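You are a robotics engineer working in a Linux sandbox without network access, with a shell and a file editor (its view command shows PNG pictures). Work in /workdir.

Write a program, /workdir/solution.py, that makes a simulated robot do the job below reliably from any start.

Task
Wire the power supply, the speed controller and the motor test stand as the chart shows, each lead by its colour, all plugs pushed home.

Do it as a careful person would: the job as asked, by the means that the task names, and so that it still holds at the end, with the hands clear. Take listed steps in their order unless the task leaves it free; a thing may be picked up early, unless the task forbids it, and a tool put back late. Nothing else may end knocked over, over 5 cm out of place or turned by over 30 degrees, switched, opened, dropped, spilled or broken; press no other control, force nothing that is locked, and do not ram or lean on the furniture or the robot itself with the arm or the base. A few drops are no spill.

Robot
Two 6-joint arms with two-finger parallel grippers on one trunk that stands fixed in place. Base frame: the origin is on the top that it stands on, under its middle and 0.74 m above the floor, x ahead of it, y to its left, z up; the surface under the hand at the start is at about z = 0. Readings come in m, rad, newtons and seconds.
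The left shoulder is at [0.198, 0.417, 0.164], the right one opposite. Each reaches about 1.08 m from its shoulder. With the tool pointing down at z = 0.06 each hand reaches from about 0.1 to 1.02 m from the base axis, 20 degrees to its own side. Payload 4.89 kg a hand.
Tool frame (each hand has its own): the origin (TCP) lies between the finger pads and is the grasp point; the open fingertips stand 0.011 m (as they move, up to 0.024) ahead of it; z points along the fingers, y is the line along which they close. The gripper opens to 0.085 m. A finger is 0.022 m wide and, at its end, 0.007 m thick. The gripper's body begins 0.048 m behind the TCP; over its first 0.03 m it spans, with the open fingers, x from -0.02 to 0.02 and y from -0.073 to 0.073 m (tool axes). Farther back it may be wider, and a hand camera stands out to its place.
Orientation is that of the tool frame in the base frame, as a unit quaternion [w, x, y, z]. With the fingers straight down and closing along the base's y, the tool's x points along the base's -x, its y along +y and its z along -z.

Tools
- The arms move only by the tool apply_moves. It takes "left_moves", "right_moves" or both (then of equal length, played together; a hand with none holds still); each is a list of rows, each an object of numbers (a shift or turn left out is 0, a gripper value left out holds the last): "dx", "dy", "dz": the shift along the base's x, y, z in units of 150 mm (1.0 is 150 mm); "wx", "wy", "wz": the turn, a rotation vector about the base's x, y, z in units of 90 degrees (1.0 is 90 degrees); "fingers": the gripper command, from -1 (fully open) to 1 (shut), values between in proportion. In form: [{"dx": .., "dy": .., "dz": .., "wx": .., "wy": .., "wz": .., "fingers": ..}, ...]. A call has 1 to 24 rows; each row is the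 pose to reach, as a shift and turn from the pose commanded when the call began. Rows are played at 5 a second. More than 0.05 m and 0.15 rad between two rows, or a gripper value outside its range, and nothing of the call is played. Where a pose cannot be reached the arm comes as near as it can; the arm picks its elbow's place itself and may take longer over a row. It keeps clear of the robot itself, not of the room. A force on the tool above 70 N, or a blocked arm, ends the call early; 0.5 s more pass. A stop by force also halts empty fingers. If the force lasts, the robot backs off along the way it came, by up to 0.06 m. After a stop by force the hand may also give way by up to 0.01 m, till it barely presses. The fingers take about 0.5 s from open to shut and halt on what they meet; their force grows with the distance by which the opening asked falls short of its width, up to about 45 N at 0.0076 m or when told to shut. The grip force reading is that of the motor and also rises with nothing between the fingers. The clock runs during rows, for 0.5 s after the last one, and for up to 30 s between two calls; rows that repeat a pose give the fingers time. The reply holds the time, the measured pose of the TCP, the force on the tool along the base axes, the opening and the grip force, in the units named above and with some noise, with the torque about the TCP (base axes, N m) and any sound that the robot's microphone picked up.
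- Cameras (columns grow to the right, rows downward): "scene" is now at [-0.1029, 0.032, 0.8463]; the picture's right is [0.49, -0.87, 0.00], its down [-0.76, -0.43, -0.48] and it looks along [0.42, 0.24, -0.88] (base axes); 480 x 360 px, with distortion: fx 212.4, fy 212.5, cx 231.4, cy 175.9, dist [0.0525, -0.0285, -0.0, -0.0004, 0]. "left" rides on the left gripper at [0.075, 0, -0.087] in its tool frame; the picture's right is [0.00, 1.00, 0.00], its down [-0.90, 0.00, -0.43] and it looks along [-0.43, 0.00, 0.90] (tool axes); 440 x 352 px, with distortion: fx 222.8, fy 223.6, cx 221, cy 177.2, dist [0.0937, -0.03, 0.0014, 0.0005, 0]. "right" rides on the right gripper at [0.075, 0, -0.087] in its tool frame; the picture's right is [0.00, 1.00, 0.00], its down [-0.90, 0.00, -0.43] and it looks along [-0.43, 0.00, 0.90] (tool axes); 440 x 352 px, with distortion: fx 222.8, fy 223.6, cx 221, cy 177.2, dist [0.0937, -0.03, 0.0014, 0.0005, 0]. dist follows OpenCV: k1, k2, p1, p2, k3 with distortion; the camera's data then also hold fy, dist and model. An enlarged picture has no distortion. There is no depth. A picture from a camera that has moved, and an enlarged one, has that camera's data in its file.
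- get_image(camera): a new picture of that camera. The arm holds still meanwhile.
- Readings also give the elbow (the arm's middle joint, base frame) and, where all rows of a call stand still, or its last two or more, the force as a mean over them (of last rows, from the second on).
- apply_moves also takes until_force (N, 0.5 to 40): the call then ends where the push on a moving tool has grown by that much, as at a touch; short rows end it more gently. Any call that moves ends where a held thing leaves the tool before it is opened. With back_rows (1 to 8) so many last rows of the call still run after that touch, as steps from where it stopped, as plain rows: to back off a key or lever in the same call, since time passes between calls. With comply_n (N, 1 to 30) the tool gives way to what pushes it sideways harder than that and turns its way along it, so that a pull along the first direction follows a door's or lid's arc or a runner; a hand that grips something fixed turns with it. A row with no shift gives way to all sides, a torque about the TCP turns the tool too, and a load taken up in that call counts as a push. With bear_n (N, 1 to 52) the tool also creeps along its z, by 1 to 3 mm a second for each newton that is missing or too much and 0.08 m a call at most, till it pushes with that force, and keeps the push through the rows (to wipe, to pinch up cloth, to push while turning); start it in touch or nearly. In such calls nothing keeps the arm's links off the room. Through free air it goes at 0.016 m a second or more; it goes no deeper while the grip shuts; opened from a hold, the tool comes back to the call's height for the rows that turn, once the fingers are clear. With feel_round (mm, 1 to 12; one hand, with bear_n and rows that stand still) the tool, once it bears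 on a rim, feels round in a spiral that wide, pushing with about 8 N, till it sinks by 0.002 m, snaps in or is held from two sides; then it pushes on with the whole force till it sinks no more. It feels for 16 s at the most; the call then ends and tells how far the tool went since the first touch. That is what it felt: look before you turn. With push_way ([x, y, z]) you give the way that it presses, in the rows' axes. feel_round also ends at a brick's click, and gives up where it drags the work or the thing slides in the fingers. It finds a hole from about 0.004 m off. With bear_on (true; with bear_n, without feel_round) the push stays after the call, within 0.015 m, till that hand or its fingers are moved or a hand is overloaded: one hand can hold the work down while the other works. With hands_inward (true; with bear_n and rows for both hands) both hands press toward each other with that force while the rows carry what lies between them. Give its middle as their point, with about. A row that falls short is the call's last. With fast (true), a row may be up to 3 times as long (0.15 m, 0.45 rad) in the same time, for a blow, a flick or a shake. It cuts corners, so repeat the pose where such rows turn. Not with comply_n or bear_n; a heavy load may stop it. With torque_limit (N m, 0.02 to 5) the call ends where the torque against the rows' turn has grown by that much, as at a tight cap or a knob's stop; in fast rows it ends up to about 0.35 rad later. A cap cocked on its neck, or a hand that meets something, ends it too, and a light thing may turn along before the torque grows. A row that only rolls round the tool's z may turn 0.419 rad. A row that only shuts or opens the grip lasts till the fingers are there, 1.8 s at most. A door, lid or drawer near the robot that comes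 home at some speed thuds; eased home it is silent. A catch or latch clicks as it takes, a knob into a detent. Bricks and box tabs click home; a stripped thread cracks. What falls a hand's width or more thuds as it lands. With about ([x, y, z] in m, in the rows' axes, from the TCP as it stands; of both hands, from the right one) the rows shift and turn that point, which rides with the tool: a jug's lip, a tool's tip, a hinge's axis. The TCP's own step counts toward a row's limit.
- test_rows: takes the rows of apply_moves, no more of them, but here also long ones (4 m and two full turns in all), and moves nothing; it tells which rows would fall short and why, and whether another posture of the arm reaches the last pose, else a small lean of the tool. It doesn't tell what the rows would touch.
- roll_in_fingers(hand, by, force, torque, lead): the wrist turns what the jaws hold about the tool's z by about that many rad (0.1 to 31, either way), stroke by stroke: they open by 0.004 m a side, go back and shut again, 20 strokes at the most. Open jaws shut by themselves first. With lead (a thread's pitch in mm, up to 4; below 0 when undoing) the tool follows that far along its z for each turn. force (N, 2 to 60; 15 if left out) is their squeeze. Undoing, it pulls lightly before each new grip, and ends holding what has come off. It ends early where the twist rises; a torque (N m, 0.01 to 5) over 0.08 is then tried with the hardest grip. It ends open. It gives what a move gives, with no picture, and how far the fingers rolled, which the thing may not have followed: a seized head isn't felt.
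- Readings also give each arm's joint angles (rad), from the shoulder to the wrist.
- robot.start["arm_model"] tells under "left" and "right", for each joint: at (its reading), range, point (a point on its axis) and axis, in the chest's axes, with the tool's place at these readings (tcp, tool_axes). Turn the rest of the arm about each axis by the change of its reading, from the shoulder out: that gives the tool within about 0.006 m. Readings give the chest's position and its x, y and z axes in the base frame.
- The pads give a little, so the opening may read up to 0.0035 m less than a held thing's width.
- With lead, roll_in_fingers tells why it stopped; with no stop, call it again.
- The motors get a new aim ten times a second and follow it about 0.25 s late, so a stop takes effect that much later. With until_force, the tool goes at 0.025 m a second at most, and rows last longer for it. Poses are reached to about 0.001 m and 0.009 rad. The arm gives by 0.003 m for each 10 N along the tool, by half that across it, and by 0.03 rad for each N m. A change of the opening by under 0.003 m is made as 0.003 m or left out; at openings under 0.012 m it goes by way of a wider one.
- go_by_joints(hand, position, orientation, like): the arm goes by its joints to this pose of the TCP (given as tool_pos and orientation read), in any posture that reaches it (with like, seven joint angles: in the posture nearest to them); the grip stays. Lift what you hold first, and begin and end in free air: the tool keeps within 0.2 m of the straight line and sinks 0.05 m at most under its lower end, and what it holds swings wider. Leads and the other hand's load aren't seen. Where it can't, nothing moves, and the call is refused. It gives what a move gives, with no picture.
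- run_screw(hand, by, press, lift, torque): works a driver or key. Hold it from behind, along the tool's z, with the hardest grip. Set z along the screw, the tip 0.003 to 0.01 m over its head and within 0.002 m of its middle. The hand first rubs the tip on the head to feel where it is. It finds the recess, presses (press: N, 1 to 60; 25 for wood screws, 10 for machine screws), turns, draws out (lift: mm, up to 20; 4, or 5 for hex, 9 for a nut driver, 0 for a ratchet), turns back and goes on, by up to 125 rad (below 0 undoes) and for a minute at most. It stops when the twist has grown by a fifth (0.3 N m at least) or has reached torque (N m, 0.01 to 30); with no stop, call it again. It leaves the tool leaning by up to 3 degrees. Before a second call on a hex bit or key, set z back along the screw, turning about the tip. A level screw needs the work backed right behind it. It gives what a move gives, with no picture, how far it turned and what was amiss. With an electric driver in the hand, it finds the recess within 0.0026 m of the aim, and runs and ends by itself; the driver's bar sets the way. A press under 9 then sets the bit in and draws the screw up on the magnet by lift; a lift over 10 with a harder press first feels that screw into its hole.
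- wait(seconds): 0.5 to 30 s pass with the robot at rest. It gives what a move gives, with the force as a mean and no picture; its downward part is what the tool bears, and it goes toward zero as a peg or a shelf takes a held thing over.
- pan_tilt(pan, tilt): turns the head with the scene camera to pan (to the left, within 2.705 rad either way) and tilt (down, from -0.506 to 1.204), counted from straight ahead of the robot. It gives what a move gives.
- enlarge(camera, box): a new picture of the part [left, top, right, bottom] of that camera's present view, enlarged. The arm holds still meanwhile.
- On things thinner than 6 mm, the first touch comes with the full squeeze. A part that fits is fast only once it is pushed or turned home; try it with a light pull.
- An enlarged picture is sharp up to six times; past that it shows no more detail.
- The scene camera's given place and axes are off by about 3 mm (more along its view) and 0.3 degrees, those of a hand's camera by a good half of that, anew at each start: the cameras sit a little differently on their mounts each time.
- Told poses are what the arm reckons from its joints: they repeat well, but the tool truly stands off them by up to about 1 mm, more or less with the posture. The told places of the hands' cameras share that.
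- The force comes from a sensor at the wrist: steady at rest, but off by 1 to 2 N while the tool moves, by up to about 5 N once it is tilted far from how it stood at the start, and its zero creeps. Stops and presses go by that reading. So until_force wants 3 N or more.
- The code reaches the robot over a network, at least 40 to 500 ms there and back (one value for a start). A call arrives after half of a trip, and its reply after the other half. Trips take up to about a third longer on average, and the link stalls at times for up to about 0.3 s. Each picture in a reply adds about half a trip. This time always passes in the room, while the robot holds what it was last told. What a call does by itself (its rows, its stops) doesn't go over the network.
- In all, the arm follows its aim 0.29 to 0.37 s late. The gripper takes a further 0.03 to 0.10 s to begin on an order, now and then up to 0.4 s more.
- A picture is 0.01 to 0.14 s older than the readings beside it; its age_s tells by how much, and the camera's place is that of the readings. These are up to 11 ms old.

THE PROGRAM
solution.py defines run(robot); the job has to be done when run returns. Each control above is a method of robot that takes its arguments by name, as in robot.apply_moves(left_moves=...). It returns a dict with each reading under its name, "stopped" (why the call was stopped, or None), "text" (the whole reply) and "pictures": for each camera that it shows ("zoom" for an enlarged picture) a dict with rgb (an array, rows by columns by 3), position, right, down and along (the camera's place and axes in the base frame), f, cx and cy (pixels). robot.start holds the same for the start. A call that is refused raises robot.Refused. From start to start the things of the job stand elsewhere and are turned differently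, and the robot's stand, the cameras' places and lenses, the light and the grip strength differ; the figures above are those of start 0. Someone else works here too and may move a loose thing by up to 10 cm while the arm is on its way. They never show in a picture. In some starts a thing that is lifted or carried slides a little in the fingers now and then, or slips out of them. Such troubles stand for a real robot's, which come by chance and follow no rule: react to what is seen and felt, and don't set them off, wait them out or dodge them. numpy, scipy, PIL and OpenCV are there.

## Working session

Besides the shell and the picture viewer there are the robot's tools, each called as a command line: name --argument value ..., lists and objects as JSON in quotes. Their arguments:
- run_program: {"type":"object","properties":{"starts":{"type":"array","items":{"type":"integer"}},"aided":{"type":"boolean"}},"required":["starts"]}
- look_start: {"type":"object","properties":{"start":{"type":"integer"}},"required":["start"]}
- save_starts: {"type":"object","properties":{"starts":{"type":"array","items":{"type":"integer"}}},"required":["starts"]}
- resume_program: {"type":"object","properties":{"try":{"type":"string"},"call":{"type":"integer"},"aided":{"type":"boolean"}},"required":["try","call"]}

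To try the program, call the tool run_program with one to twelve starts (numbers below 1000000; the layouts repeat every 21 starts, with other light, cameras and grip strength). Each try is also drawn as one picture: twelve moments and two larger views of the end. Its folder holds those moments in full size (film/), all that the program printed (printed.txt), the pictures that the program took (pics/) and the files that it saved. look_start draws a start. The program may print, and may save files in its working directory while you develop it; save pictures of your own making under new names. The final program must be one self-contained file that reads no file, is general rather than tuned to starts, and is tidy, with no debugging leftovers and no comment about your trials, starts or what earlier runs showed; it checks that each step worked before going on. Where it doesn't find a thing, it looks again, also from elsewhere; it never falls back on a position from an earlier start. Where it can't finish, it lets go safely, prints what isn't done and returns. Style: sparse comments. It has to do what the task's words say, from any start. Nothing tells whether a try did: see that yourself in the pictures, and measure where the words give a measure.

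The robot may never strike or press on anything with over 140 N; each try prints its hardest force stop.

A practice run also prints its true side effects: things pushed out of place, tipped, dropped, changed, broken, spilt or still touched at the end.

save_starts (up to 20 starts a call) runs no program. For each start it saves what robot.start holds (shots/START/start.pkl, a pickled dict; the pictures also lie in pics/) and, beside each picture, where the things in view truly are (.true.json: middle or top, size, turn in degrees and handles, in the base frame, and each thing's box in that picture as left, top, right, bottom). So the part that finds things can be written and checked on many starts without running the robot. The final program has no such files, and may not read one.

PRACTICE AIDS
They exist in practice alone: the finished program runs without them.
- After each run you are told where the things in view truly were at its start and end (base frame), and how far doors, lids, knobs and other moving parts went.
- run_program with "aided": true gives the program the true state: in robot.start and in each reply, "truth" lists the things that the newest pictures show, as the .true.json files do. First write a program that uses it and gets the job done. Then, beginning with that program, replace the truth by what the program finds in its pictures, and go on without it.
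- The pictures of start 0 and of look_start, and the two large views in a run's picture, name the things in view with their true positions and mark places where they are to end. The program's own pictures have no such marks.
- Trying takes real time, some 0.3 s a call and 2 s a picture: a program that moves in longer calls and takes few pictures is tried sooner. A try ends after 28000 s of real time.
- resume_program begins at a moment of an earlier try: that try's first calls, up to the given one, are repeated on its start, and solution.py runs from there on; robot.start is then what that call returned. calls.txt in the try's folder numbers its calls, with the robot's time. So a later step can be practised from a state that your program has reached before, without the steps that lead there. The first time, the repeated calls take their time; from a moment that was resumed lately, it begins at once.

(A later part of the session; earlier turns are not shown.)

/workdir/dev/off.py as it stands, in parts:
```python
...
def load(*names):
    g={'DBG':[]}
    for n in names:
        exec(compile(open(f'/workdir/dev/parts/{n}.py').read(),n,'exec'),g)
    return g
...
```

```bash
cd /workdir/dev; cat parts/d_job.py; cat hook.py; cat build.py; cat x2.py; cat off.py
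```

```text
# ---------------------------------------------------------------- the job

TAKE, SET = rad(45), rad(-45)
NARROW = .024
GRIP_AT = .0205
PIN_WAY = np.array([1, 0, 1]) / np.sqrt(2)
PIN_TIP = PAD_CORNER + .0055 * np.array([1, 0, -1]) / np.sqrt(2) + (GRIP_AT + PIN) * PIN_WAY
LAID_OUT = .27

Grasp = namedtuple('Grasp', 'cost plug pose opening')
Landing = namedtuple('Landing', 'cost socket poses plug')


def over(grasp):
    return shifted(grasp, .11 * UP - .03 * toward(grasp[3]))


class Job:
    def __init__(self, robot):
        self.robot = robot
        shoulder = np.add(robot.start['chest position'], robot.start['arm_model']['left']['point'][0])
        self.room = Room(shoulder)
        self.hand = Hand(robot, self.room)
        self.wiring = {}
        self.sockets = None
        self.seated = set()
        self.plugs, self.cords = {}, {}
        self.bias = np.zeros(3)

    # ---- finding things

    def raise_arms(self):
        """Lifts both hands and parks the right one high over its own shoulder."""
        def rows(side, goal, count):
            shift = (goal - np.array(self.hand.reply[side + '_tool_pos'])) / .15
            return [dict(zip(('dx', 'dy', 'dz'), map(float, shift * k / count))) for k in range(1, count + 1)]

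        tops = {side: np.r_[self.hand.reply[side + '_tool_pos'][:2], .42] for side in ('left', 'right')}
        self.hand.call('apply_moves', **{side + '_moves': rows(side, top, 6) for side, top in tops.items()})
        self.hand.call('apply_moves', right_moves=rows('right', np.array([.3, -.29, .69]), 18))

    def look_from(self, eye, pitch, height=.2):
        self.hand.travel(pose_with(CAMERA, eye, np.pi, rad(pitch)), height, opening=OPEN, rest=2)

    def find_units(self):
        for y in (.3, .1, .5, .2):
            self.look_from((.36, y, .52), 20, .4)
            row = find_row(self.hand.view(), y)
            if row is not None:
                self.room.row = row
                self.sockets = place(row, SOCKET_AT)
                self.update_room()
                return
        raise Setback('the controller and the motor stand are not to be seen')

    def study_chart(self):
        y = .27
        for other in (.1, .45, .2, .35, 0, .55):
            self.look_from((.29, y, .47), -25, .4)
            chart = find_chart(self.hand.view())
            if chart is not None and abs(chart[1] - y) < .09:
                wiring = read_chart(self.hand.zoom(place(chart, on_chart([(0, .17)]))[0], 1.2), chart)
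                if wiring:
                    self.room.chart, self.wiring = chart, wiring
                    return
            y = other if chart is None or abs(chart[1] - y) < .02 else chart[1]
        raise Setback('the chart cannot be read')

    def find_sockets(self):
        rough = place(self.room.row, SOCKET_AT)
        for unit in map(list, UNITS):
            middle = rough[unit].mean(0)
            for x, y, z in ((.04, 0, .27), (.08, .05, .25), (.08, -.05, .3), (.13, 0, .25)):
                self.look_from(middle + [x, y, z], 12)
                rings = find_rings(self.hand.zoom(middle, 1.9), rough[unit])
                if rings is not None:
                    self.sockets[unit] = rings
                    break
            else:
                raise Setback('the socket %s is not to be seen' % SOCKETS[unit[0]])
        slope, _ = np.polyfit(self.sockets[:, 1], self.sockets[:, 0], 1)
        middle = (self.sockets - place((0, 0, -slope), SOCKET_AT)).mean(0)
        self.room.row = np.array([middle[0], middle[1], -slope])
        self.update_room()

    def solids(self):
        """Boxes round the units and the seated plugs, in the row's frame."""
        boxes = [(np.array(low), np.array(high)) for _, low, high in HOUSINGS]
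        tops = within(self.room.row, self.sockets)
        return boxes + [(tops[k] - [RADIUS, RADIUS, 0], tops[k] + [RADIUS, RADIUS, .04]) for k in self.seated]

    def update_room(self):
        beyond = [((-1, .49, 0), (1, 2, .08)), ((-1, -2, 0), (1, -.64, .08))]
        self.room.boxes = self.solids() + beyond

    def bench(self, view, low, high, cell):
        for lo, hi in self.solids():
            view.hide(place(self.room.row, grid(*zip(lo - .002, hi + .002)).reshape(-1, 3)))
        edge = CHART_WIDTH / 2 + .004
        view.hide(place(self.room.chart, on_chart(grid([-edge, edge], [-.004, CHART_LENGTH + .01]).reshape(-1, 2))))
        return Bench(view, low, high, cell)

    def open_colours(self):
        return [colour for colour, ends in self.wiring.items() if not self.seated >= set(ends)]

    def survey(self, stations=(-.32, 0, .32), out=.115):
        """Looks along the bench for the leads that aren't wired yet."""
        plugs, cords = {c: [] for c in self.open_colours()}, {c: [] for c in self.open_colours()}
        eyes = place(self.room.row, np.array([(out, y, .4) for y in stations]))
        if abs(eyes[0, 1] - self.hand.pose[1]) > abs(eyes[-1, 1] - self.hand.pose[1]):
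            eyes = eyes[::-1]
        for eye in eyes:
            self.look_from(eye, 5)
            view = self.hand.zoom(eye * [1, 1, 0] + [.015, 0, 0], 1.6)
            bench = self.bench(view, eye - [.2, .24, 0], eye + [.24, .24, 0], .001)
            for colour in plugs:
                plugs[colour] += [p._replace(score=p.score - abs(p.front[1] - eye[1])) for p in bench.plugs(colour)]
                cords[colour].append(bench.cord(colour))
        self.plugs = {colour: distinct(found) for colour, found in plugs.items()}
        self.cords = {colour: np.concatenate(found) for colour, found in cords.items()}

    # ---- planning

    def other_leads(self, colour):
        return np.concatenate([points for c, points in self.cords.items() if c != colour] + [np.zeros((0, 3))])

    def grasps(self, plug, others, margin=.002):
        """The ways to take a lying plug, best first."""
        spot = (plug.front - GRIP_AT * toward(plug.bearing)) * [1, 1, 0] + .0005 * UP
        near = np.abs(within((*spot[:2], plug.bearing), others))
        crowd = min(1, ((near[:, 0] < .014) & (near[:, 1] < .013)).sum() / 8)
        crowd += .3 * min(1, ((near[:, 0] < .03) & (near[:, 1] < .021)).sum() / 20)
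        found = []
        for skew in (0, -.2, .2, -.4, .4, -.6, .6):
            opening = NARROW + .016 * skew ** 2
            pose = self.room.unwound(pose_with(PAD_CORNER, spot, plug.bearing + skew, TAKE))
            gap = self.room.clearance(steps([over(pose), shifted(pose, .04 * UP), pose]), opening)
            if gap > margin and self.room.clearance(over(pose)[None], OPEN) > .01:
                found.append(Grasp(crowd + abs(skew) + .3 * ramp(gap, .012, .003), plug, pose, opening))
        return sorted(found, key=lambda g: g.cost)

    def seat_pose(self, socket, bearing, tip=PIN_TIP, depth=PIN):
        return self.room.unwound(pose_with(tip, self.sockets[socket] + self.bias - depth * UP, bearing, SET))

    def before(self, socket, bearing):
        return shifted(self.seat_pose(socket, bearing), .045 * UP + .05 * toward(bearing))

    def approaches(self, socket):
        """Bearings from which the hand can seat a plug in this socket, best first."""
        found = []
        for turn in rad([0, 10, -10, 20, -20, 30, -30, 40, -40]):
            bearing = self.room.row[2] + turn
            seat = self.seat_pose(socket, bearing)
            path = steps([self.before(socket, bearing), shifted(seat, .03 * UP), shifted(seat, .012 * UP)])
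            away = steps([shifted(seat, .004 * UP), shifted(seat, .03 * toward(bearing) + .008 * UP)])
            turned = [[0, 0, 0, d, 0] for d in (-.03, .03)]
            gap = min(self.room.clearance(np.concatenate([path + d, away[::-1] + d]), NARROW) for d in turned)
            if gap > .004:
                found.append((abs(turn), bearing))
        return [bearing for _, bearing in sorted(found)]

    def lay_down(self, socket, bearing, tip):
        """Poses that lower a hanging lead so that its free plug's pin lands at `tip`."""
        end = self.before(socket, bearing)
        start = tip + .05 * toward(bearing)
        poses = [np.r_[start[0], start[1] + k * (end[1] - start[1]), z, bearing, pitch]
                 for k, z, pitch in ((-.1, .33, 0), (.5, .22, SET / 3), (.9, .15, SET * .8))]
        return [self.room.unwound(p) for p in poses] + [end]

    # ---- handling

    def look_close(self, plug):
        view = self.hand.zoom(middle_of(plug), 2.6)
        middle = middle_of(plug)
        return self.bench(view, middle - .08, middle + .08, .0005)

    def take(self, grasp):
        plug = grasp.plug
        for _ in range(3):
            self.hand.travel(over(grasp.pose), opening=OPEN, rest=2)
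            bench = self.look_close(plug)
            found = sorted(bench.plugs(plug.colour), key=lambda p: np.linalg.norm(p.front - plug.front))
            if not found:
                raise Setback('the %s plug is no longer there' % plug.colour)
            others = np.concatenate([bench.cord(c)[::4] for c in INKS if c != plug.colour])
            options = self.grasps(found[0], others)
            if not options:
                raise Setback('no room to take the %s plug' % plug.colour)
            moved = np.linalg.norm(found[0].front - plug.front)
            grasp, plug = options[0], found[0]
            if moved < .02:
                break
        above = shifted(grasp.pose, .035 * UP)
        self.hand.go([above], opening=grasp.opening, step=.03)
        self.hand.go([shifted(grasp.pose, .008 * UP), grasp.pose], step=.01)
        self.hand.grip(0)
        if not .009 < self.hand.width < .014:
            raise Setback('the fingers did not close on the %s plug alone' % plug.colour)
        self.hand.go([above], step=.015, rest=0)



# ======== dev hooks
import time, sys, pickle, traceback
np.set_printoptions(precision=4, suppress=True, linewidth=200)
LOG = open('log.txt', 'w')
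def log(*a):
    print(*a, file=LOG, flush=True)
def brief(r):
    h = JOB.hand; p = h.pose
    extra = [l for l in r['text'].split('\n') if not l.startswith(('left_', 'right_', 'chest', 'clock', 'head', 'left joints', 'right joints', 'truth'))]
    return 't%.1f p%s %.0f/%.0f j6 %.2f F%s T%s w%.4f g%.0f %s %s' % (r['clock'], p[:3], np.degrees(p[3]), np.degrees(p[4]), r['left_joint angles'][6], np.round(r['left_wrist_force'], 1), np.round(r['left_wrist_torque'], 2), r['left_gripper_width'], r['left_grasp_force'], r['stopped'] or '', ' '.join(extra)[:200])
NC = [0]
_call = Hand.call
def call(self, name, **kw):
    t = time.time(); r = _call(self, name, **kw); NC[0] += 1
    f = sys._getframe(1); names = []
    while f and len(names) < 2:
        if isinstance(f.f_locals.get('self'), Job) or f.f_code.co_name == 'run': names.append(f.f_code.co_name)
        f = f.f_back
    log('%3d %s %s %.0fs' % (NC[0], '<'.join(names), name if name != 'apply_moves' else 'mv%d' % len(kw.get('left_moves', [])), time.time() - t), brief(r) if name not in ('get_image', 'enlarge') else '')
    return r
Hand.call = call
_init = Job.__init__
def init(self, robot):
    global JOB
    _init(self, robot); JOB = self
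Job.__init__ = init
def scene(P=None, k=2.):
    pic = JOB.robot.start['pictures'].get('scene') or SCENE
    if P is None: P = JOB.hand.pose[:3] * [1, 1, .5]
    q = np.array([pic[a] for a in ('right', 'down', 'along')]) @ (np.array(P) - pic['position'])
    u = np.clip(pic['f'] * q[0] / q[2] + pic['cx'], 240 / k, 480 - 240 / k); v = np.clip(pic['f'] * q[1] / q[2] + pic['cy'], 180 / k, 360 - 180 / k)
    JOB.robot.enlarge(camera='scene', box=[int(u - 240 / k), int(v - 180 / k), int(u + 240 / k), int(v + 180 / k)]); NC[0] += 1
    log('%3d scene' % NC[0])
def save(tag=''):
    j = JOB
    log('STATE%s' % tag, NC[0], repr(dict(row=j.room.row.round(5).tolist(), chart=j.room.chart.round(4).tolist(), wiring={c: tuple(map(int, e)) for c, e in j.wiring.items()}, sockets=j.sockets.round(5).tolist(), seated=sorted(map(int, j.seated)), bias=j.bias.round(5).tolist(), opening=float(j.hand.opening))))
def restore(j, d):
    j.room.row = np.array(d['row']); j.room.chart = np.array(d['chart']); j.wiring = d['wiring']; j.sockets = np.array(d['sockets']); j.seated = set(d['seated']); j.bias = np.array(d['bias']); j.hand.opening = d['opening']; j.update_room()
def watch(eye=(.5, -.22, .42), at=(.28, .4, .05)):
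    r = JOB.hand.reply; q = r['right_orientation']; R0 = Rotation.from_quat([*q[1:], q[0]]).as_matrix(); d = np.subtract(at, eye)
    pose = pose_with(CAMERA, np.array(eye), np.arctan2(d[1], d[0]), np.arctan2(np.hypot(*d[:2]), -d[2]) + rad(12))
    turn = Rotation.from_matrix(tool_axes(pose) @ R0.T).as_rotvec() / (np.pi / 2); sh = (pose[:3] - r['right_tool_pos']) / .15
    JOB.hand.call('apply_moves', right_moves=[dict(zip(('dx', 'dy', 'dz', 'wx', 'wy', 'wz'), map(float, np.r_[sh, turn] * k / 20))) for k in range(1, 21)])
def side(P=None, k=2.5):
    r = JOB.hand.reply; q = r['right_orientation']; R0 = Rotation.from_quat([*q[1:], q[0]]).as_matrix()
    if P is None: P = JOB.hand.pose[:3] * [1, 1, .6]
    l = CAMERA_AXES @ (R0.T @ (np.array(P) - r['right_tool_pos']) - CAMERA)
    u = np.clip(222.8 * l[0] / l[2] + 221, 220 / k, 440 - 220 / k); v = np.clip(222.8 * l[1] / l[2] + 177, 176 / k, 352 - 176 / k)
    JOB.robot.enlarge(camera='right', box=[int(u - 220 / k), int(v - 176 / k), int(u + 220 / k), int(v + 176 / k)]); NC[0] += 1
    log('%3d side' % NC[0])
import sys,glob,pickle
src=''.join(open(f).read() for f in sorted(glob.glob('/workdir/dev/parts/*.py')))
for f in sys.argv[1:]:src+=open('/workdir/dev/'+f).read()
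compile(src,'s','exec');open('/workdir/solution.py','w').write(src.rstrip()+'\n');print(len(src.split('\n')),'lines')
def press(h,n,rows=4,**k):
    h.play(np.zeros((rows,3)),bear_n=n,push_way=[0,0,-1],**k);log('      tip',h.where(PIN_TIP))
def seat(j,s,b):
    h=j.hand;h.zoom(h.where(PIN_TIP),4)
    p=j.seat_pose(s,b,depth=-.003);h.go([shifted(p,.012*UP),p],step=.012,rest=2);h.go([p]);log('      tip',h.where(PIN_TIP),'socket',j.sockets[s]);h.zoom(h.where(PIN_TIP),4)
    for n in(6,12,18,22):press(h,n)
    h.zoom(h.where(PIN_TIP),4);h.play([[0,0,.004]]*2);h.grip(NARROW);j.seated.add(s);j.update_room()
    p=h.pose;h.go([shifted(p,.03*toward(b)+.008*UP),j.before(s,b)],step=.02);side()
def run(robot):
    j=Job(robot);h=j.hand
    j.raise_arms();j.find_units();j.study_chart();j.find_sockets();watch();j.survey();save()
    for c,P in j.plugs.items():
        for p in P:log(c,p.front[:2],round(np.degrees(p.bearing)),round(p.score,2),[round(float(g.cost),2) for g in j.grasps(p,j.other_leads(c))])
    for k in range(10):log(SOCKETS[k],np.degrees(j.approaches(k)).round())
    G=sorted([g for p in j.plugs['yellow'] for g in j.grasps(p,j.other_leads('yellow'))],key=lambda g:g.cost)
    g=G[0];log('take',g);j.take(g);save();h.zoom(h.where(PIN_TIP),4)
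    s=8;b=j.approaches(s)[0];S=j.sockets[s]
    tip=np.array([S[0]+.135,S[1]-.26,0]);P=j.lay_down(s,b,tip);log('tip',tip,P,j.room.clearance(steps(P),.012))
    p=h.pose;h.go([np.r_[p[:2],.15,p[3:]],np.r_[.38,p[1],.34,p[3],0]],step=.025,rest=0);side()
    h.travel(P[0],height=.34,step=.025);save();side(k=1.2)
    h.go(P[1:],step=.02);save();side(k=1.5);seat(j,s,b);save();j.survey([-.45]);log(j.plugs)
import json,cv2,glob,numpy as np
def picture(f):
    d=json.load(open(f[:-4]+'.json'));d['rgb']=cv2.imread(f)[...,::-1];return d
def load(*names):
    g={'DBG':[]}
    for n in names:
        exec(compile(open(f'/workdir/dev/parts/{n}.py').read(),n,'exec'),g)
    return g
import pickle,re,ast
class Fake:
    def __init__(s,k=0):s.start=pickle.load(open(f'/workdir/shots/{k}/start.pkl','rb'))
def state(D,n=0):
    L=[l for l in open(D+'/log.txt') if l.startswith('STATE')][n];return ast.literal_eval(L[L.index('{'):])
def job(g,D,n=0):
    j=g['Job'](Fake());d=state(D,n)
    j.room.row=np.array(d['row']);j.room.chart=np.array(d['chart']);j.wiring=d['wiring'];j.sockets=np.array(d['sockets']);j.seated=set(d['seated']);j.bias=np.array(d['bias']);j.update_room();return j
ALL=('a_head','b_view','c_arm','d_job')
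np.set_printoptions(precision=4,suppress=True,linewidth=200)
```

```bash
cd /workdir; ls runs; ls runs/011_start3 runs/011_start3/pics; cat runs/011_start3/log.txt | cut -c1-230; nproc; free -g
```

```text
002_start1
004_start1
005_start1
006_start1
007_start1
008_start0
008_start10
008_start11
008_start12
008_start14
008_start19
008_start2
008_start3
008_start4
008_start5
008_start7
008_start8
009_start0
009_start3
009_start7
009_start8
010_start3
011_start3
runs/011_start3:
calls.txt
film
film.png
log.txt
pics
printed.txt
solution.py

runs/011_start3/pics:
000_left.json
000_left.png
000_right.json
000_right.png
000_scene.json
000_scene.png
005_left.json
005_left.png
008_left.json
008_left.png
009_zoom.json
009_zoom.png
011_zoom.json
011_zoom.png
014_zoom.json
014_zoom.png
016_zoom.json
016_zoom.png
020_zoom.json
020_zoom.png
023_zoom.json
023_zoom.png
025_zoom.json
025_zoom.png
028_zoom.json
028_zoom.png
034_zoom.json
034_zoom.png
036_zoom.json
036_zoom.png
039_zoom.json
039_zoom.png
043_zoom.json
043_zoom.png
044_zoom.json
044_zoom.png
048_zoom.json
048_zoom.png
054_zoom.json
054_zoom.png
059_zoom.json
059_zoom.png
063_zoom.json
063_zoom.png
  1 raise_arms<run mv6 4s t1.9 p[0.1582 0.7987 0.4206] 180/0 j6 -1.67 F[ 0.7 -0.2 -0.7] T[ 0.02  0.11 -0.01] w0.0853 g0  
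  2 raise_arms<run mv0 8s t6.3 p[0.1582 0.7986 0.4204] 180/0 j6 -1.67 F[ 0.5 -0.4 -0.8] T[0.06 0.08 0.  ] w0.0853 g0  
  3 look_from<find_units mv16 7s t10.2 p[0.4005 0.3002 0.4124] 180/20 j6 -0.03 F[ 0.9 -0.5 -1.1] T[ 0.05  0.17 -0.01] w0.0853 g0  
  4 find_units<run get_image 1s 
  5 look_from<study_chart mv8 5s t12.8 p[0.3942 0.2699 0.4234] 180/-25 j6 0.06 F[-0.8  0.2  0. ] T[-0.01 -0.07 -0.02] w0.0853 g0  
  6 study_chart<run get_image 1s 
  7 study_chart<run enlarge 1s 
  8 look_from<find_sockets mv14 7s t16.9 p[0.3202 0.6586 0.2284] 180/12 j6 -1.00 F[ 0.4 -0.1 -0.8] T[ 0.    0.09 -0.01] w0.0853 g0  
  9 find_sockets<run enlarge 1s 
 10 look_from<find_sockets mv9 5s t19.6 p[0.3216 0.3914 0.2093] 180/12 j6 -0.34 F[ 1.   0.1 -0.7] T[-0.03  0.17  0.01] w0.0853 g0  
 11 find_sockets<run enlarge 1s 
 12 look_from<find_sockets mv9 5s t22.4 p[0.3244 0.118  0.2095] 180/12 j6 0.45 F[ 0.8 -0.1 -0.9] T[0.01 0.15 0.  ] w0.0853 g0  
 13 find_sockets<run enlarge 1s 
 14 run mv0 8s t27.3 p[0.3244 0.1181 0.2096] 180/12 j6 0.44 F[ 0.8 -0.3 -0.9] T[ 0.02  0.15 -0.01] w0.0853 g0  
 15 look_from<survey mv6 4s t29.2 p[0.4061 0.0704 0.3071] 180/5 j6 0.49 F[ 0.4 -0.1 -0.6] T[0.01 0.07 0.  ] w0.0853 g0  
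 16 survey<run enlarge 1s 
 17 look_from<survey mv11 6s t32.7 p[0.4056 0.3909 0.3064] 180/5 j6 -0.29 F[ 0.5 -0.8 -0.6] T[ 0.11  0.09 -0.02] w0.0853 g0  
 18 survey<run enlarge 1s 
 19 look_from<survey mv10 6s t36.0 p[0.4056 0.7108 0.3068] 180/5 j6 -0.96 F[ 0.9 -0.1 -0.6] T[0.02 0.13 0.  ] w0.0853 g0  
 20 survey<run enlarge 1s 
STATE 20 {'row': [0.22357, 0.39045, 0.00117], 'chart': [0.4607, 0.3015, -0.1511], 'wiring': {'black': (1, 3), 'red': (0, 2), 'blue': (5, 7), 'white': (6, 9), 'yellow': (4, 8)}, 'sockets': [[0.22298, 0.68066, 0.06], [0.22342, 0.630
black [0.2879 0.7762] 93 1.44 []
black [0.3066 0.4066] 273 1.37 [0.62, 0.66]
red [ 0.4488 -0.0657] 284 1.61 [0.01, 0.22, 0.42]
red [0.3601 0.2941] 98 1.47 [1.3, 1.5, 1.5, 1.7, 1.9]
blue [0.4796 0.5477] 58 1.43 [0.32, 0.51, 0.68]
blue [0.3919 0.2066] 285 1.33 [1.5, 1.7, 1.96]
white [0.4215 0.7579] 82 1.63 [0.0, 0.2, 0.2, 0.4, 0.6, 0.6]
white [0.3786 0.3922] 265 1.43 [0.06, 0.26, 0.26, 0.46, 0.46, 0.66, 0.66]
yellow [ 0.3016 -0.0484] 271 1.61 []
yellow [0.2972 0.3206] 88 1.52 [0.74]
supply + [  0. -10.  10. -20.  20. -30.  30. -40.  40.]
supply - [  0. -10.  10. -20.  20. -30.  30. -40.  40.]
controller + [  0. -10.  10. -20.  20. -30.  30. -40.  40.]
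controller - [  0. -10.  10. -20.  20. -30.  30. -40.]
A [  0. -10.  10. -20. -30. -40.]
B [-10. -20. -30. -40.]
C [-30.  30. -40.  40.]
U [  0. -10.  10.  20.  30.  40.]
V [  0. -10.  10.  20.  30.  40.]
W [20. 30. 40.]
take Grasp(cost=np.float64(0.745), plug=Plug(colour='yellow', front=array([0.2972, 0.3206, 0.006 ]), bearing=np.float64(1.5307963267948965), score=np.float64(1.5205613899230959)), pose=array([0.2995, 0.2918, 0.0249, 1.9308, 0.7854
 21 take<run mv15 8s t40.6 p[0.3095 0.2633 0.1346] 111/45 j6 -0.56 F[ 0.7 -1.  -1.7] T[ 0.28  0.11 -0.01] w0.0853 g0  
 22 look_close<take enlarge 1s 
 23 take<run mv4 3s t42.3 p[0.3006 0.2943 0.0601] 101/45 j6 -0.72 F[ 1.  -1.3 -1.6] T[0.31 0.11 0.03] w0.0245 g0  
 24 take<run mv5 3s t44.1 p[0.3019 0.2925 0.0271] 102/45 j6 -0.72 F[ 0.9 -3.   5. ] T[0.17 0.36 0.08] w0.0245 g1  
 25 take<run mv3 5s t45.6 p[0.3014 0.2919 0.0269] 101/45 j6 -0.71 F[-0.1 -3.5  6.3] T[0.2  0.13 0.03] w0.0119 g42  
 26 take<run mv3 6s t47.0 p[0.3    0.2958 0.058 ] 101/45 j6 -0.73 F[ 1.2 -1.6 -1.9] T[0.37 0.14 0.03] w0.0119 g41  
STATE 26 {'row': [0.22357, 0.39045, 0.00117], 'chart': [0.4607, 0.3015, -0.1511], 'wiring': {'black': (1, 3), 'red': (0, 2), 'blue': (5, 7), 'white': (6, 9), 'yellow': (4, 8)}, 'sockets': [[0.22298, 0.68066, 0.06], [0.22342, 0.630
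 27 run enlarge 1s 
tip [ 0.3586 -0.1449  0.    ] [array([ 0.4086, -0.1708,  0.33  ,  0.0012,  0.    ]), array([ 0.4086, -0.0148,  0.22  ,  0.0012, -0.2618]), array([ 0.4086,  0.0892,  0.15  ,  0.0012, -0.6283]), array([ 0.2925,  0.1152,  0.1143,  0.
 28 run mv13 19s t50.5 p[0.3799 0.2958 0.3405] 101/0 j6 -1.40 F[ 0.2  0.  -1.4] T[ 0.01  0.05 -0.02] w0.0119 g42  
 29 side
 30 run mv20 27s t55.5 p[ 0.4091 -0.1711  0.3292] 0/0 j6 -2.30 F[ 0.9 -0.5 -0.7] T[ 0.06  0.13 -0.01] w0.0119 g42  
STATE 30 {'row': [0.22357, 0.39045, 0.00117], 'chart': [0.4607, 0.3015, -0.1511], 'wiring': {'black': (1, 3), 'red': (0, 2), 'blue': (5, 7), 'white': (6, 9), 'yellow': (4, 8)}, 'sockets': [[0.22298, 0.68066, 0.06], [0.22342, 0.630
 31 side
 32 run mv13 19s t58.9 p[0.408  0.0151 0.2005] 0/-21 j6 -2.65 F[ 1.7  0.1 -1.1] T[-0.03  0.25  0.01] w0.0119 g42  
 33 run mv13 20s t62.3 p[0.2924 0.1151 0.1141] 0/-45 j6 -2.87 F[ 2.7 -0.3 -2.7] T[-0.02  0.5   0.  ] w0.0119 g42  
STATE 33 {'row': [0.22357, 0.39045, 0.00117], 'chart': [0.4607, 0.3015, -0.1511], 'wiring': {'black': (1, 3), 'red': (0, 2), 'blue': (5, 7), 'white': (6, 9), 'yellow': (4, 8)}, 'sockets': [[0.22298, 0.68066, 0.06], [0.22342, 0.630
 34 side
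 35 run enlarge 2s 
 36 run mv8 14s t64.9 p[0.2426 0.1154 0.0885] -0/-45 j6 -2.84 F[ 2.  -0.2 -2. ] T[-0.04  0.38  0.  ] w0.0119 g42  
 37 run mv2 7s t66.1 p[0.2427 0.1153 0.0886] -0/-45 j6 -2.84 F[ 1.8 -0.3 -1.9] T[-0.02  0.35 -0.01] w0.0119 g42  
      tip [0.2239 0.1153 0.0432] socket [0.2236 0.1151 0.04  ]
 38 run enlarge 1s 
 39 run mv4 9s t67.8 p[0.2434 0.1147 0.0808] -0/-45 j6 -2.84 F[ 1.5 -0.3 -2.1] T[-0.03  0.33 -0.02] w0.0119 g42  
      tip [0.2246 0.1147 0.0354]
 40 run mv4 8s t69.3 p[0.2438 0.1146 0.0803] 0/-45 j6 -2.84 F[ 3.   0.5 13. ] T[-0.11  0.63  0.06] w0.0119 g42  
      tip [0.2246 0.1145 0.0351]
 41 run mv4 8s t70.8 p[0.2439 0.1147 0.0802] 0/-46 j6 -2.84 F[ 2.8  0.6 19.5] T[-0.09  0.76 -0.01] w0.0119 g42  
      tip [0.2246 0.1147 0.035 ]
 42 run mv4 9s t72.4 p[0.2439 0.1147 0.0802] -0/-46 j6 -2.84 F[ 2.6  0.3 19.6] T[-0.08  0.81  0.01] w0.0119 g42  
      tip [0.2245 0.1147 0.0351]
 43 run enlarge 1s 
 44 run mv2 6s t73.7 p[0.2434 0.1147 0.0804] -0/-45 j6 -2.84 F[ 3.2 -0.4  5.9] T[-0.06  0.47  0.03] w0.0119 g42  
 45 run mv3 9s t75.6 p[0.2435 0.1147 0.0804] 0/-45 j6 -2.84 F[ 1.9 -0.1 -2.1] T[-0.04  0.4   0.01] w0.0235 g0  
 46 run mv5 5s t77.3 p[0.2914 0.1156 0.1115] -0/-45 j6 -2.86 F[ 1.6 -0.2 -2. ] T[-0.05  0.35  0.  ] w0.0235 g0  
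 47 side
STATE 47 {'row': [0.22357, 0.39045, 0.00117], 'chart': [0.4607, 0.3015, -0.1511], 'wiring': {'black': (1, 3), 'red': (0, 2), 'blue': (5, 7), 'white': (6, 9), 'yellow': (4, 8)}, 'sockets': [[0.22298, 0.68066, 0.06], [0.22342, 0.630
 48 look_from<survey mv17 9s t81.7 p[0.3533 0.0314 0.2519] 86/-21 j6 -1.14 F[-0.1  1.1 -0.5] T[-0.21  0.01  0.03] w0.0853 g0  
 49 look_from<survey mv16 8s t85.6 p[ 0.4059 -0.0591  0.3065] 180/5 j6 0.69 F[ 0.4 -0.3 -0.6] T[0.03 0.07 0.  ] w0.0853 g0  
 50 survey<run enlarge 1s 
{'black': [], 'red': [Plug(colour='red', front=array([ 0.4489, -0.0637,  0.006 ]), bearing=np.float64(4.9669219055841225), score=np.float64(1.7583236431962062))], 'blue': [], 'white': [], 'yellow': [Plug(colour='yellow', front=arr
2
               total        used        free      shared  buff/cache   available
Mem:               3           0           3           0           0           3
Swap:              0           0           0
```

View /workdir/start0/pics/000_scene.png

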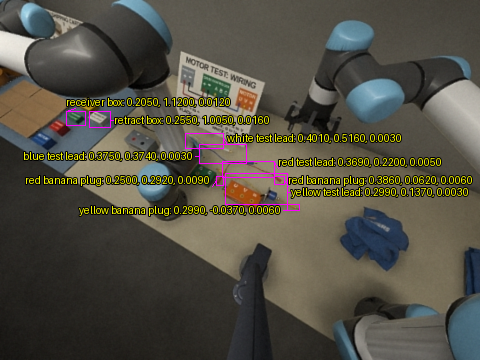

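```bash
cd /workdir; P=runs/011_start3/pics; python3 dev/mont.py /tmp/m.png 3 1.2 $P/020_zoom.png $P/023_zoom.png $P/025_zoom.png $P/028_zoom.png $P/034_zoom.png $P/036_zoom.png $P/039_zoom.png $P/043_zoom.png $P/044_zoom.png $P/048_zoom.png $P/054_zoom.png $P/059_zoom.png; cat dev/mont.py; cat runs/011_start3/calls.txt | cut -c1-100 | tail -30; cat runs/011_start3/printed.txt | cut -c1-400 | tail -30
```

```text
import sys,cv2,numpy as np
def mont(files,cols,out,scale=1.0,label=True):
    ims=[]
    for f in files:
        im=cv2.imread(f) if isinstance(f,str) else f
        if scale!=1: im=cv2.resize(im,None,fx=scale,fy=scale,interpolation=cv2.INTER_AREA if scale<1 else cv2.INTER_CUBIC)
        if label and isinstance(f,str): cv2.putText(im,f[-34:],(3,12),0,0.4,(0,255,255),1)
        ims.append(im)
    h=max(i.shape[0] for i in ims);w=max(i.shape[1] for i in ims)
    rows=-(-len(ims)//cols)
    M=np.zeros((rows*h,cols*w,3),np.uint8)
    for k,i in enumerate(ims): M[k//cols*h:k//cols*h+i.shape[0],k%cols*w:k%cols*w+i.shape[1]]=i
    cv2.imwrite(out,M)
if __name__=='__main__':
    mont(sys.argv[4:],int(sys.argv[2]),sys.argv[1],float(sys.argv[3]))
21 40.6 s apply_moves
22 40.7 s enlarge
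23 42.3 s apply_moves
24 44.1 s apply_moves
25 45.6 s apply_moves
26 47.0 s apply_moves
27 47.0 s enlarge
28 50.5 s apply_moves
29 50.6 s enlarge
30 55.5 s apply_moves
31 55.6 s enlarge
32 58.9 s apply_moves
33 62.3 s apply_moves
34 62.4 s enlarge
35 62.5 s enlarge
36 64.9 s apply_moves
37 66.1 s apply_moves
38 66.2 s enlarge
39 67.8 s apply_moves
40 69.3 s apply_moves
41 70.8 s apply_moves
42 72.4 s apply_moves
43 72.5 s enlarge
44 73.7 s apply_moves
45 75.6 s apply_moves
46 77.3 s apply_moves
47 77.5 s enlarge
48 81.7 s apply_moves
49 85.6 s apply_moves
50 85.7 s enlarge
```

View /tmp/m.png

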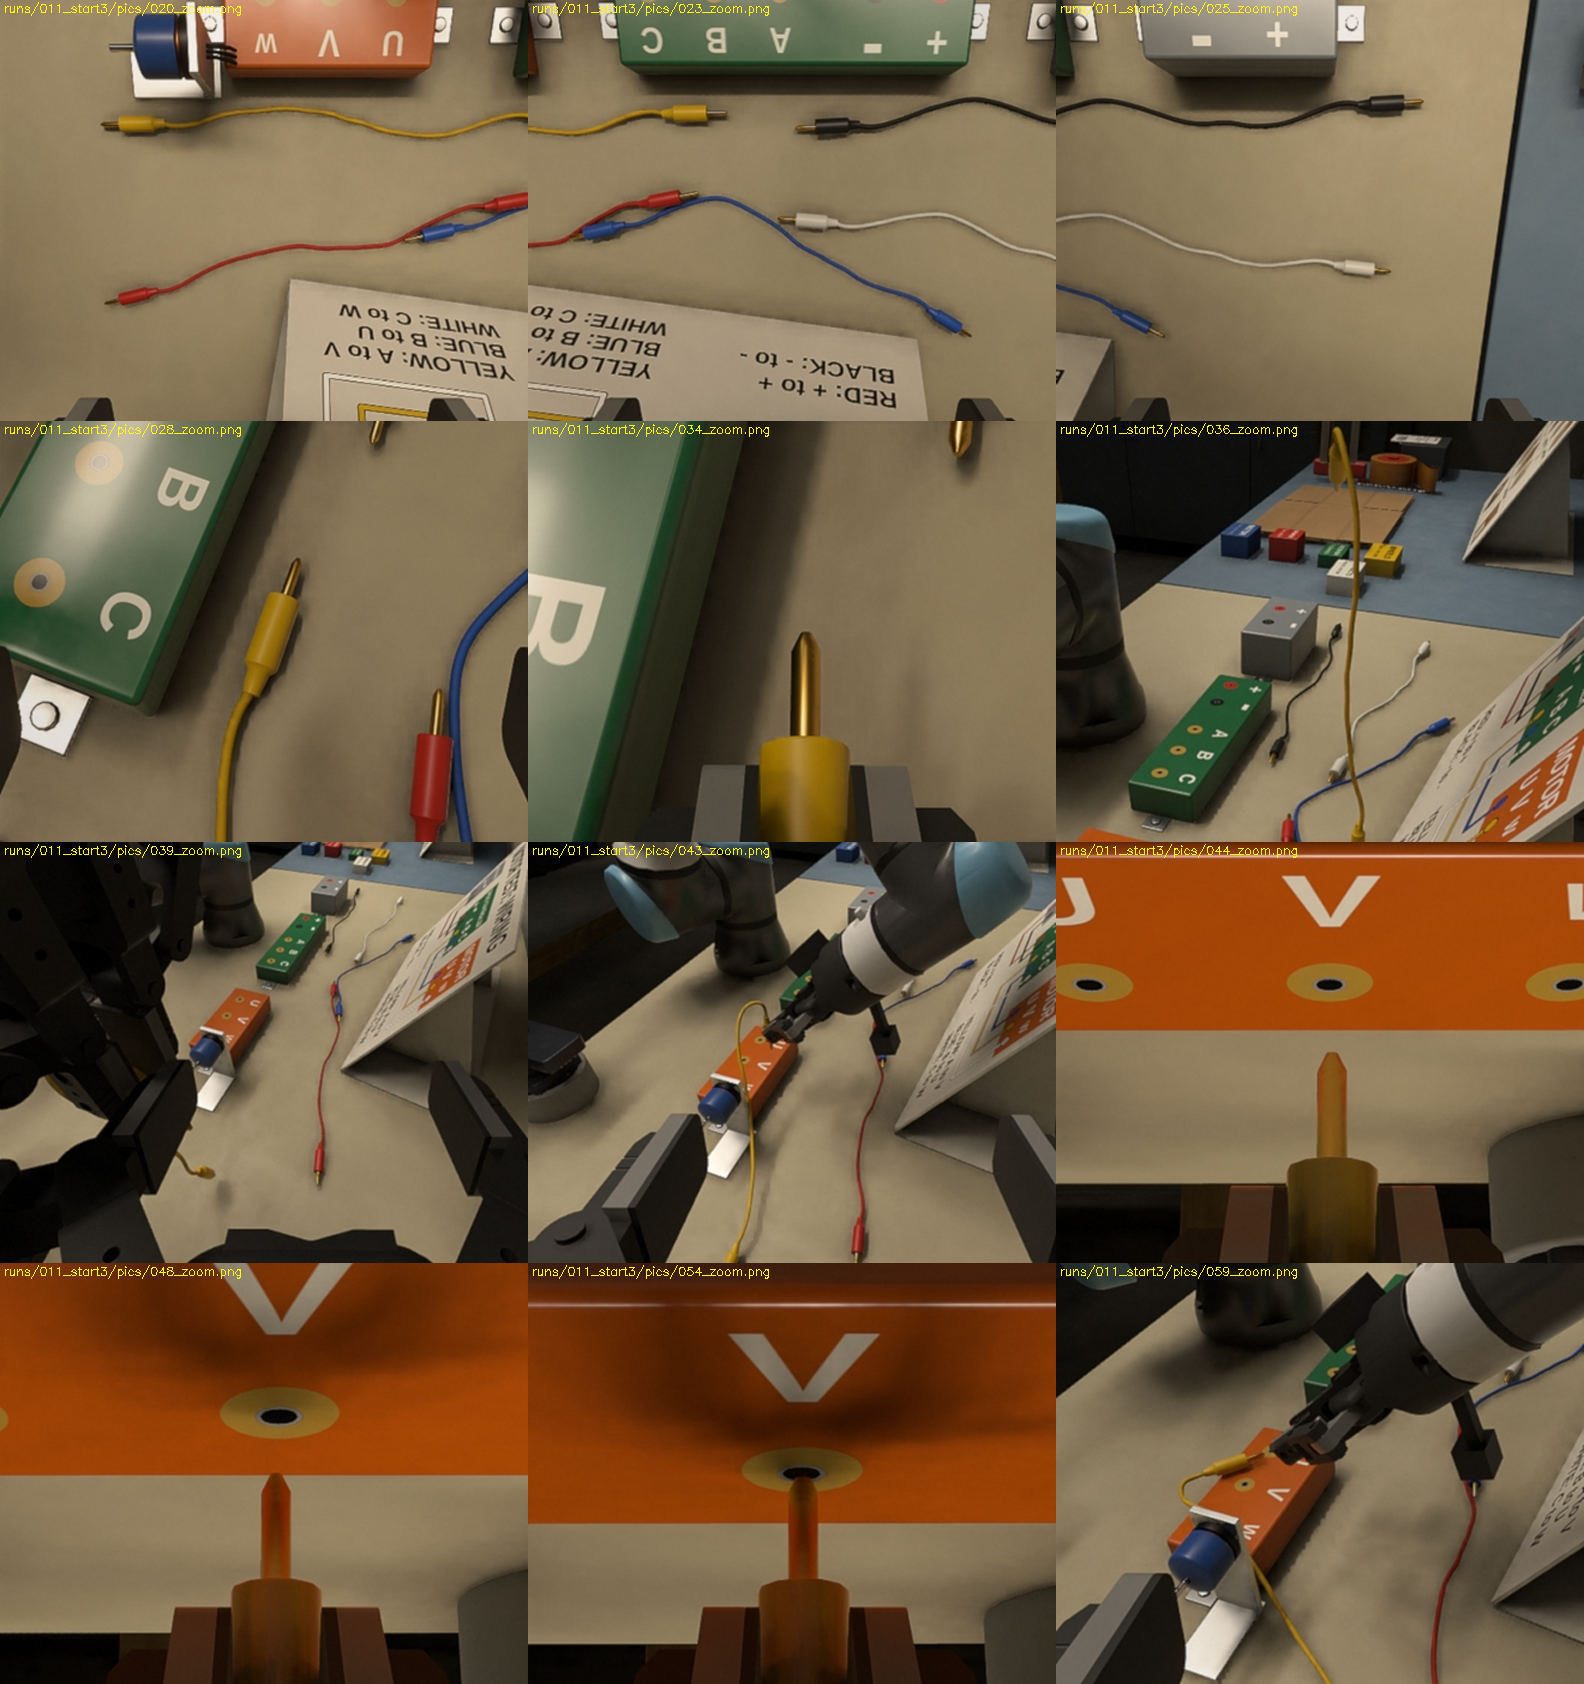

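```bash
cd /workdir; cat runs/011_start3/pics/054_zoom.json; echo; python3 - <<'E'
import pickle,numpy as np
s=pickle.load(open('shots/0/start.pkl','rb'));print(s['arm_model']['left']['point'][0],s['chest position'])
E
for d in 005_start1 006_start1 007_start1 010_start3; do echo $d; ls runs/$d/pics | grep zoom.png | tr '\n' ' '; echo; done; cat shots/0/pics/000_scene.true.json 2>/dev/null | head -60; ls shots/0 shots/0/pics
```

```text
{"position": [0.3585, 0.1135, 0.0881], "right": [-0.0019, -1.0, 0.0007], "down": [-0.3239, 0.0013, 0.9461], "along": [-0.9461, 0.0016, -0.3239], "f": 894.6, "cx": 219.9, "cy": 215.8, "age_s": 0.042}
[0.06, 0.42, 0.0] [0.0, 0.0001, 0.164]
005_start1
004_zoom.png 008_zoom.png 010_zoom.png 013_zoom.png 016_zoom.png 021_zoom.png 022_zoom.png 031_zoom.png 033_zoom.png 
006_start1
023_zoom.png 025_zoom.png 037_zoom.png 038_zoom.png 041_zoom.png 049_zoom.png 
007_start1
032_zoom.png 048_zoom.png 054_zoom.png 060_zoom.png 
010_start3
009_zoom.png 011_zoom.png 014_zoom.png 016_zoom.png 018_zoom.png 021_zoom.png 023_zoom.png 027_zoom.png 033_zoom.png 039_zoom.png 042_zoom.png 045_zoom.png 046_zoom.png 
{"time_s": 0.0, "things": [{"name": "red test lead", "centre": [0.369, 0.22, 0.005], "corners": [[0.274, 0.292, 0.011], [0.392, 0.085, 0.006], [0.396, 0.093, 0.005], [0.356, 0.294, 0.007]], "top_z": 0.011, "box": [222, 161, 274, 177]}, {"name": "red banana plug", "centre": [0.25, 0.292, 0.009], "size": [0.012, 0.012, 0.052], "yaw": 25.0, "tilt": 86, "foot_top_z": [0.002, 0.017], "box": [216, 176, 223, 185]}, {"name": "red banana plug", "centre": [0.386, 0.062, 0.006], "size": [0.012, 0.012, 0.052], "yaw": -14.0, "tilt": 90, "foot_top_z": [-0.001, 0.013], "box": [274, 176, 284, 184]}, {"name": "black test lead", "centre": [0.33, 0.615, 0.003], "corners":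 [[0.327, 0.465, 0.006], [0.327, 0.465, 0.006], [0.334, 0.765, 0.006], [0.334, 0.765, 0.006]], "top_z": 0.006}, {"name": "black banana plug", "centre": [0.334, 0.789, 0.006], "size": [0.012, 0.012, 0.052], "yaw": 0.0, "tilt": 90, "foot_top_z": [0.0, 0.012]}, {"name": "yellow test lead", "centre": [0.299, 0.137, 0.003], "corners": [[0.299, -0.013, 0.006], [0.299, -0.013, 0.006], [0.299, 0.287, 0.006], [0.299, 0.287, 0.006]], "top_z": 0.006, "box": [225, 173, 287, 204]}, {"name": "yellow banana plug", "centre": [0.299, 0.311, 0.006], "size": [0.012, 0.012, 0.052], "yaw": 1.0, "tilt": 90, "foot_top_z": [0.0, 0.012]}, {"name": "yellow banana plug", "centre": [0.299, -0.037, 0.006], "size": [0.012, 0.012, 0.052], "yaw": 179.0, "tilt": 90, "foot_top_z": [0.0, 0.012], "box": [287, 204, 299, 210]}, {"name": "blue test lead", "centre": [0.375, 0.374, 0.003], "corners": [[0.375, 0.524, 0.006], [0.395, 0.23, 0.006], [0.395, 0.23, 0.006], [0.375, 0.524, 0.006]], "top_z": 0.006, "box": [199, 144, 246, 163]}, {"name": "blue banana plug", "centre": [0.375, 0.548, 0.006], "size": [0.012, 0.012, 0.052], "yaw": -1.0, "tilt": 90, "foot_top_z": [-0.001, 0.013]}, {"name": "blue banana plug", "centre": [0.405, 0.208, 0.006], "size": [0.012, 0.012, 0.052], "yaw": -153.0, "tilt": 90, "foot_top_z": [-0.001, 0.013]}, {"name": "white test lead", "centre": [0.401, 0.516, 0.003], "corners": [[0.389, 0.665, 0.006], [0.413, 0.366, 0.006], [0.413, 0.366, 0.006], [0.389, 0.665, 0.006]], "top_z": 0.006, "box": [185, 133, 223, 148]}, {"name": "white banana plug", "centre": [0.387, 0.689, 0.006], "size": [0.012, 0.012, 0.052], "yaw": 7.0, "tilt": 90, "foot_top_z": [0.0, 0.012]}, {"name": "white banana plug", "centre": [0.415, 0.342, 0.006], "size": [0.012, 0.012, 0.052], "yaw": 153.0, "tilt": 90, "foot_top_z":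 [0.0, 0.012]}, {"name": "retract box", "centre": [0.255, 1.005, 0.016], "size": [0.08, 0.048, 0.032], "yaw": -90.0, "tilt": 0, "foot_top_z": [0.0, 0.032], "box": [89, 111, 110, 127]}, {"name": "receiver box", "centre": [0.205, 1.12, 0.012], "size": [0.066, 0.044, 0.024], "yaw": -90.0, "tilt": 0, "foot_top_z": [0.0, 0.024], "box": [66, 111, 85, 125]}]}shots/0:
pics
start.pkl

shots/0/pics:
000_left.json
000_left.png
000_left.true.json
000_right.json
000_right.png
000_right.true.json
000_scene.json
000_scene.png
000_scene.true.json
```

```bash
cd /workdir; python3 dev/mont.py /tmp/m.png 6 0.6 runs/005_start1/pics/*zoom.png runs/006_start1/pics/*zoom.png runs/007_start1/pics/*zoom.png $(ls runs/010_start3/pics/*zoom.png | tail -9)
```

```text
(no output)
```

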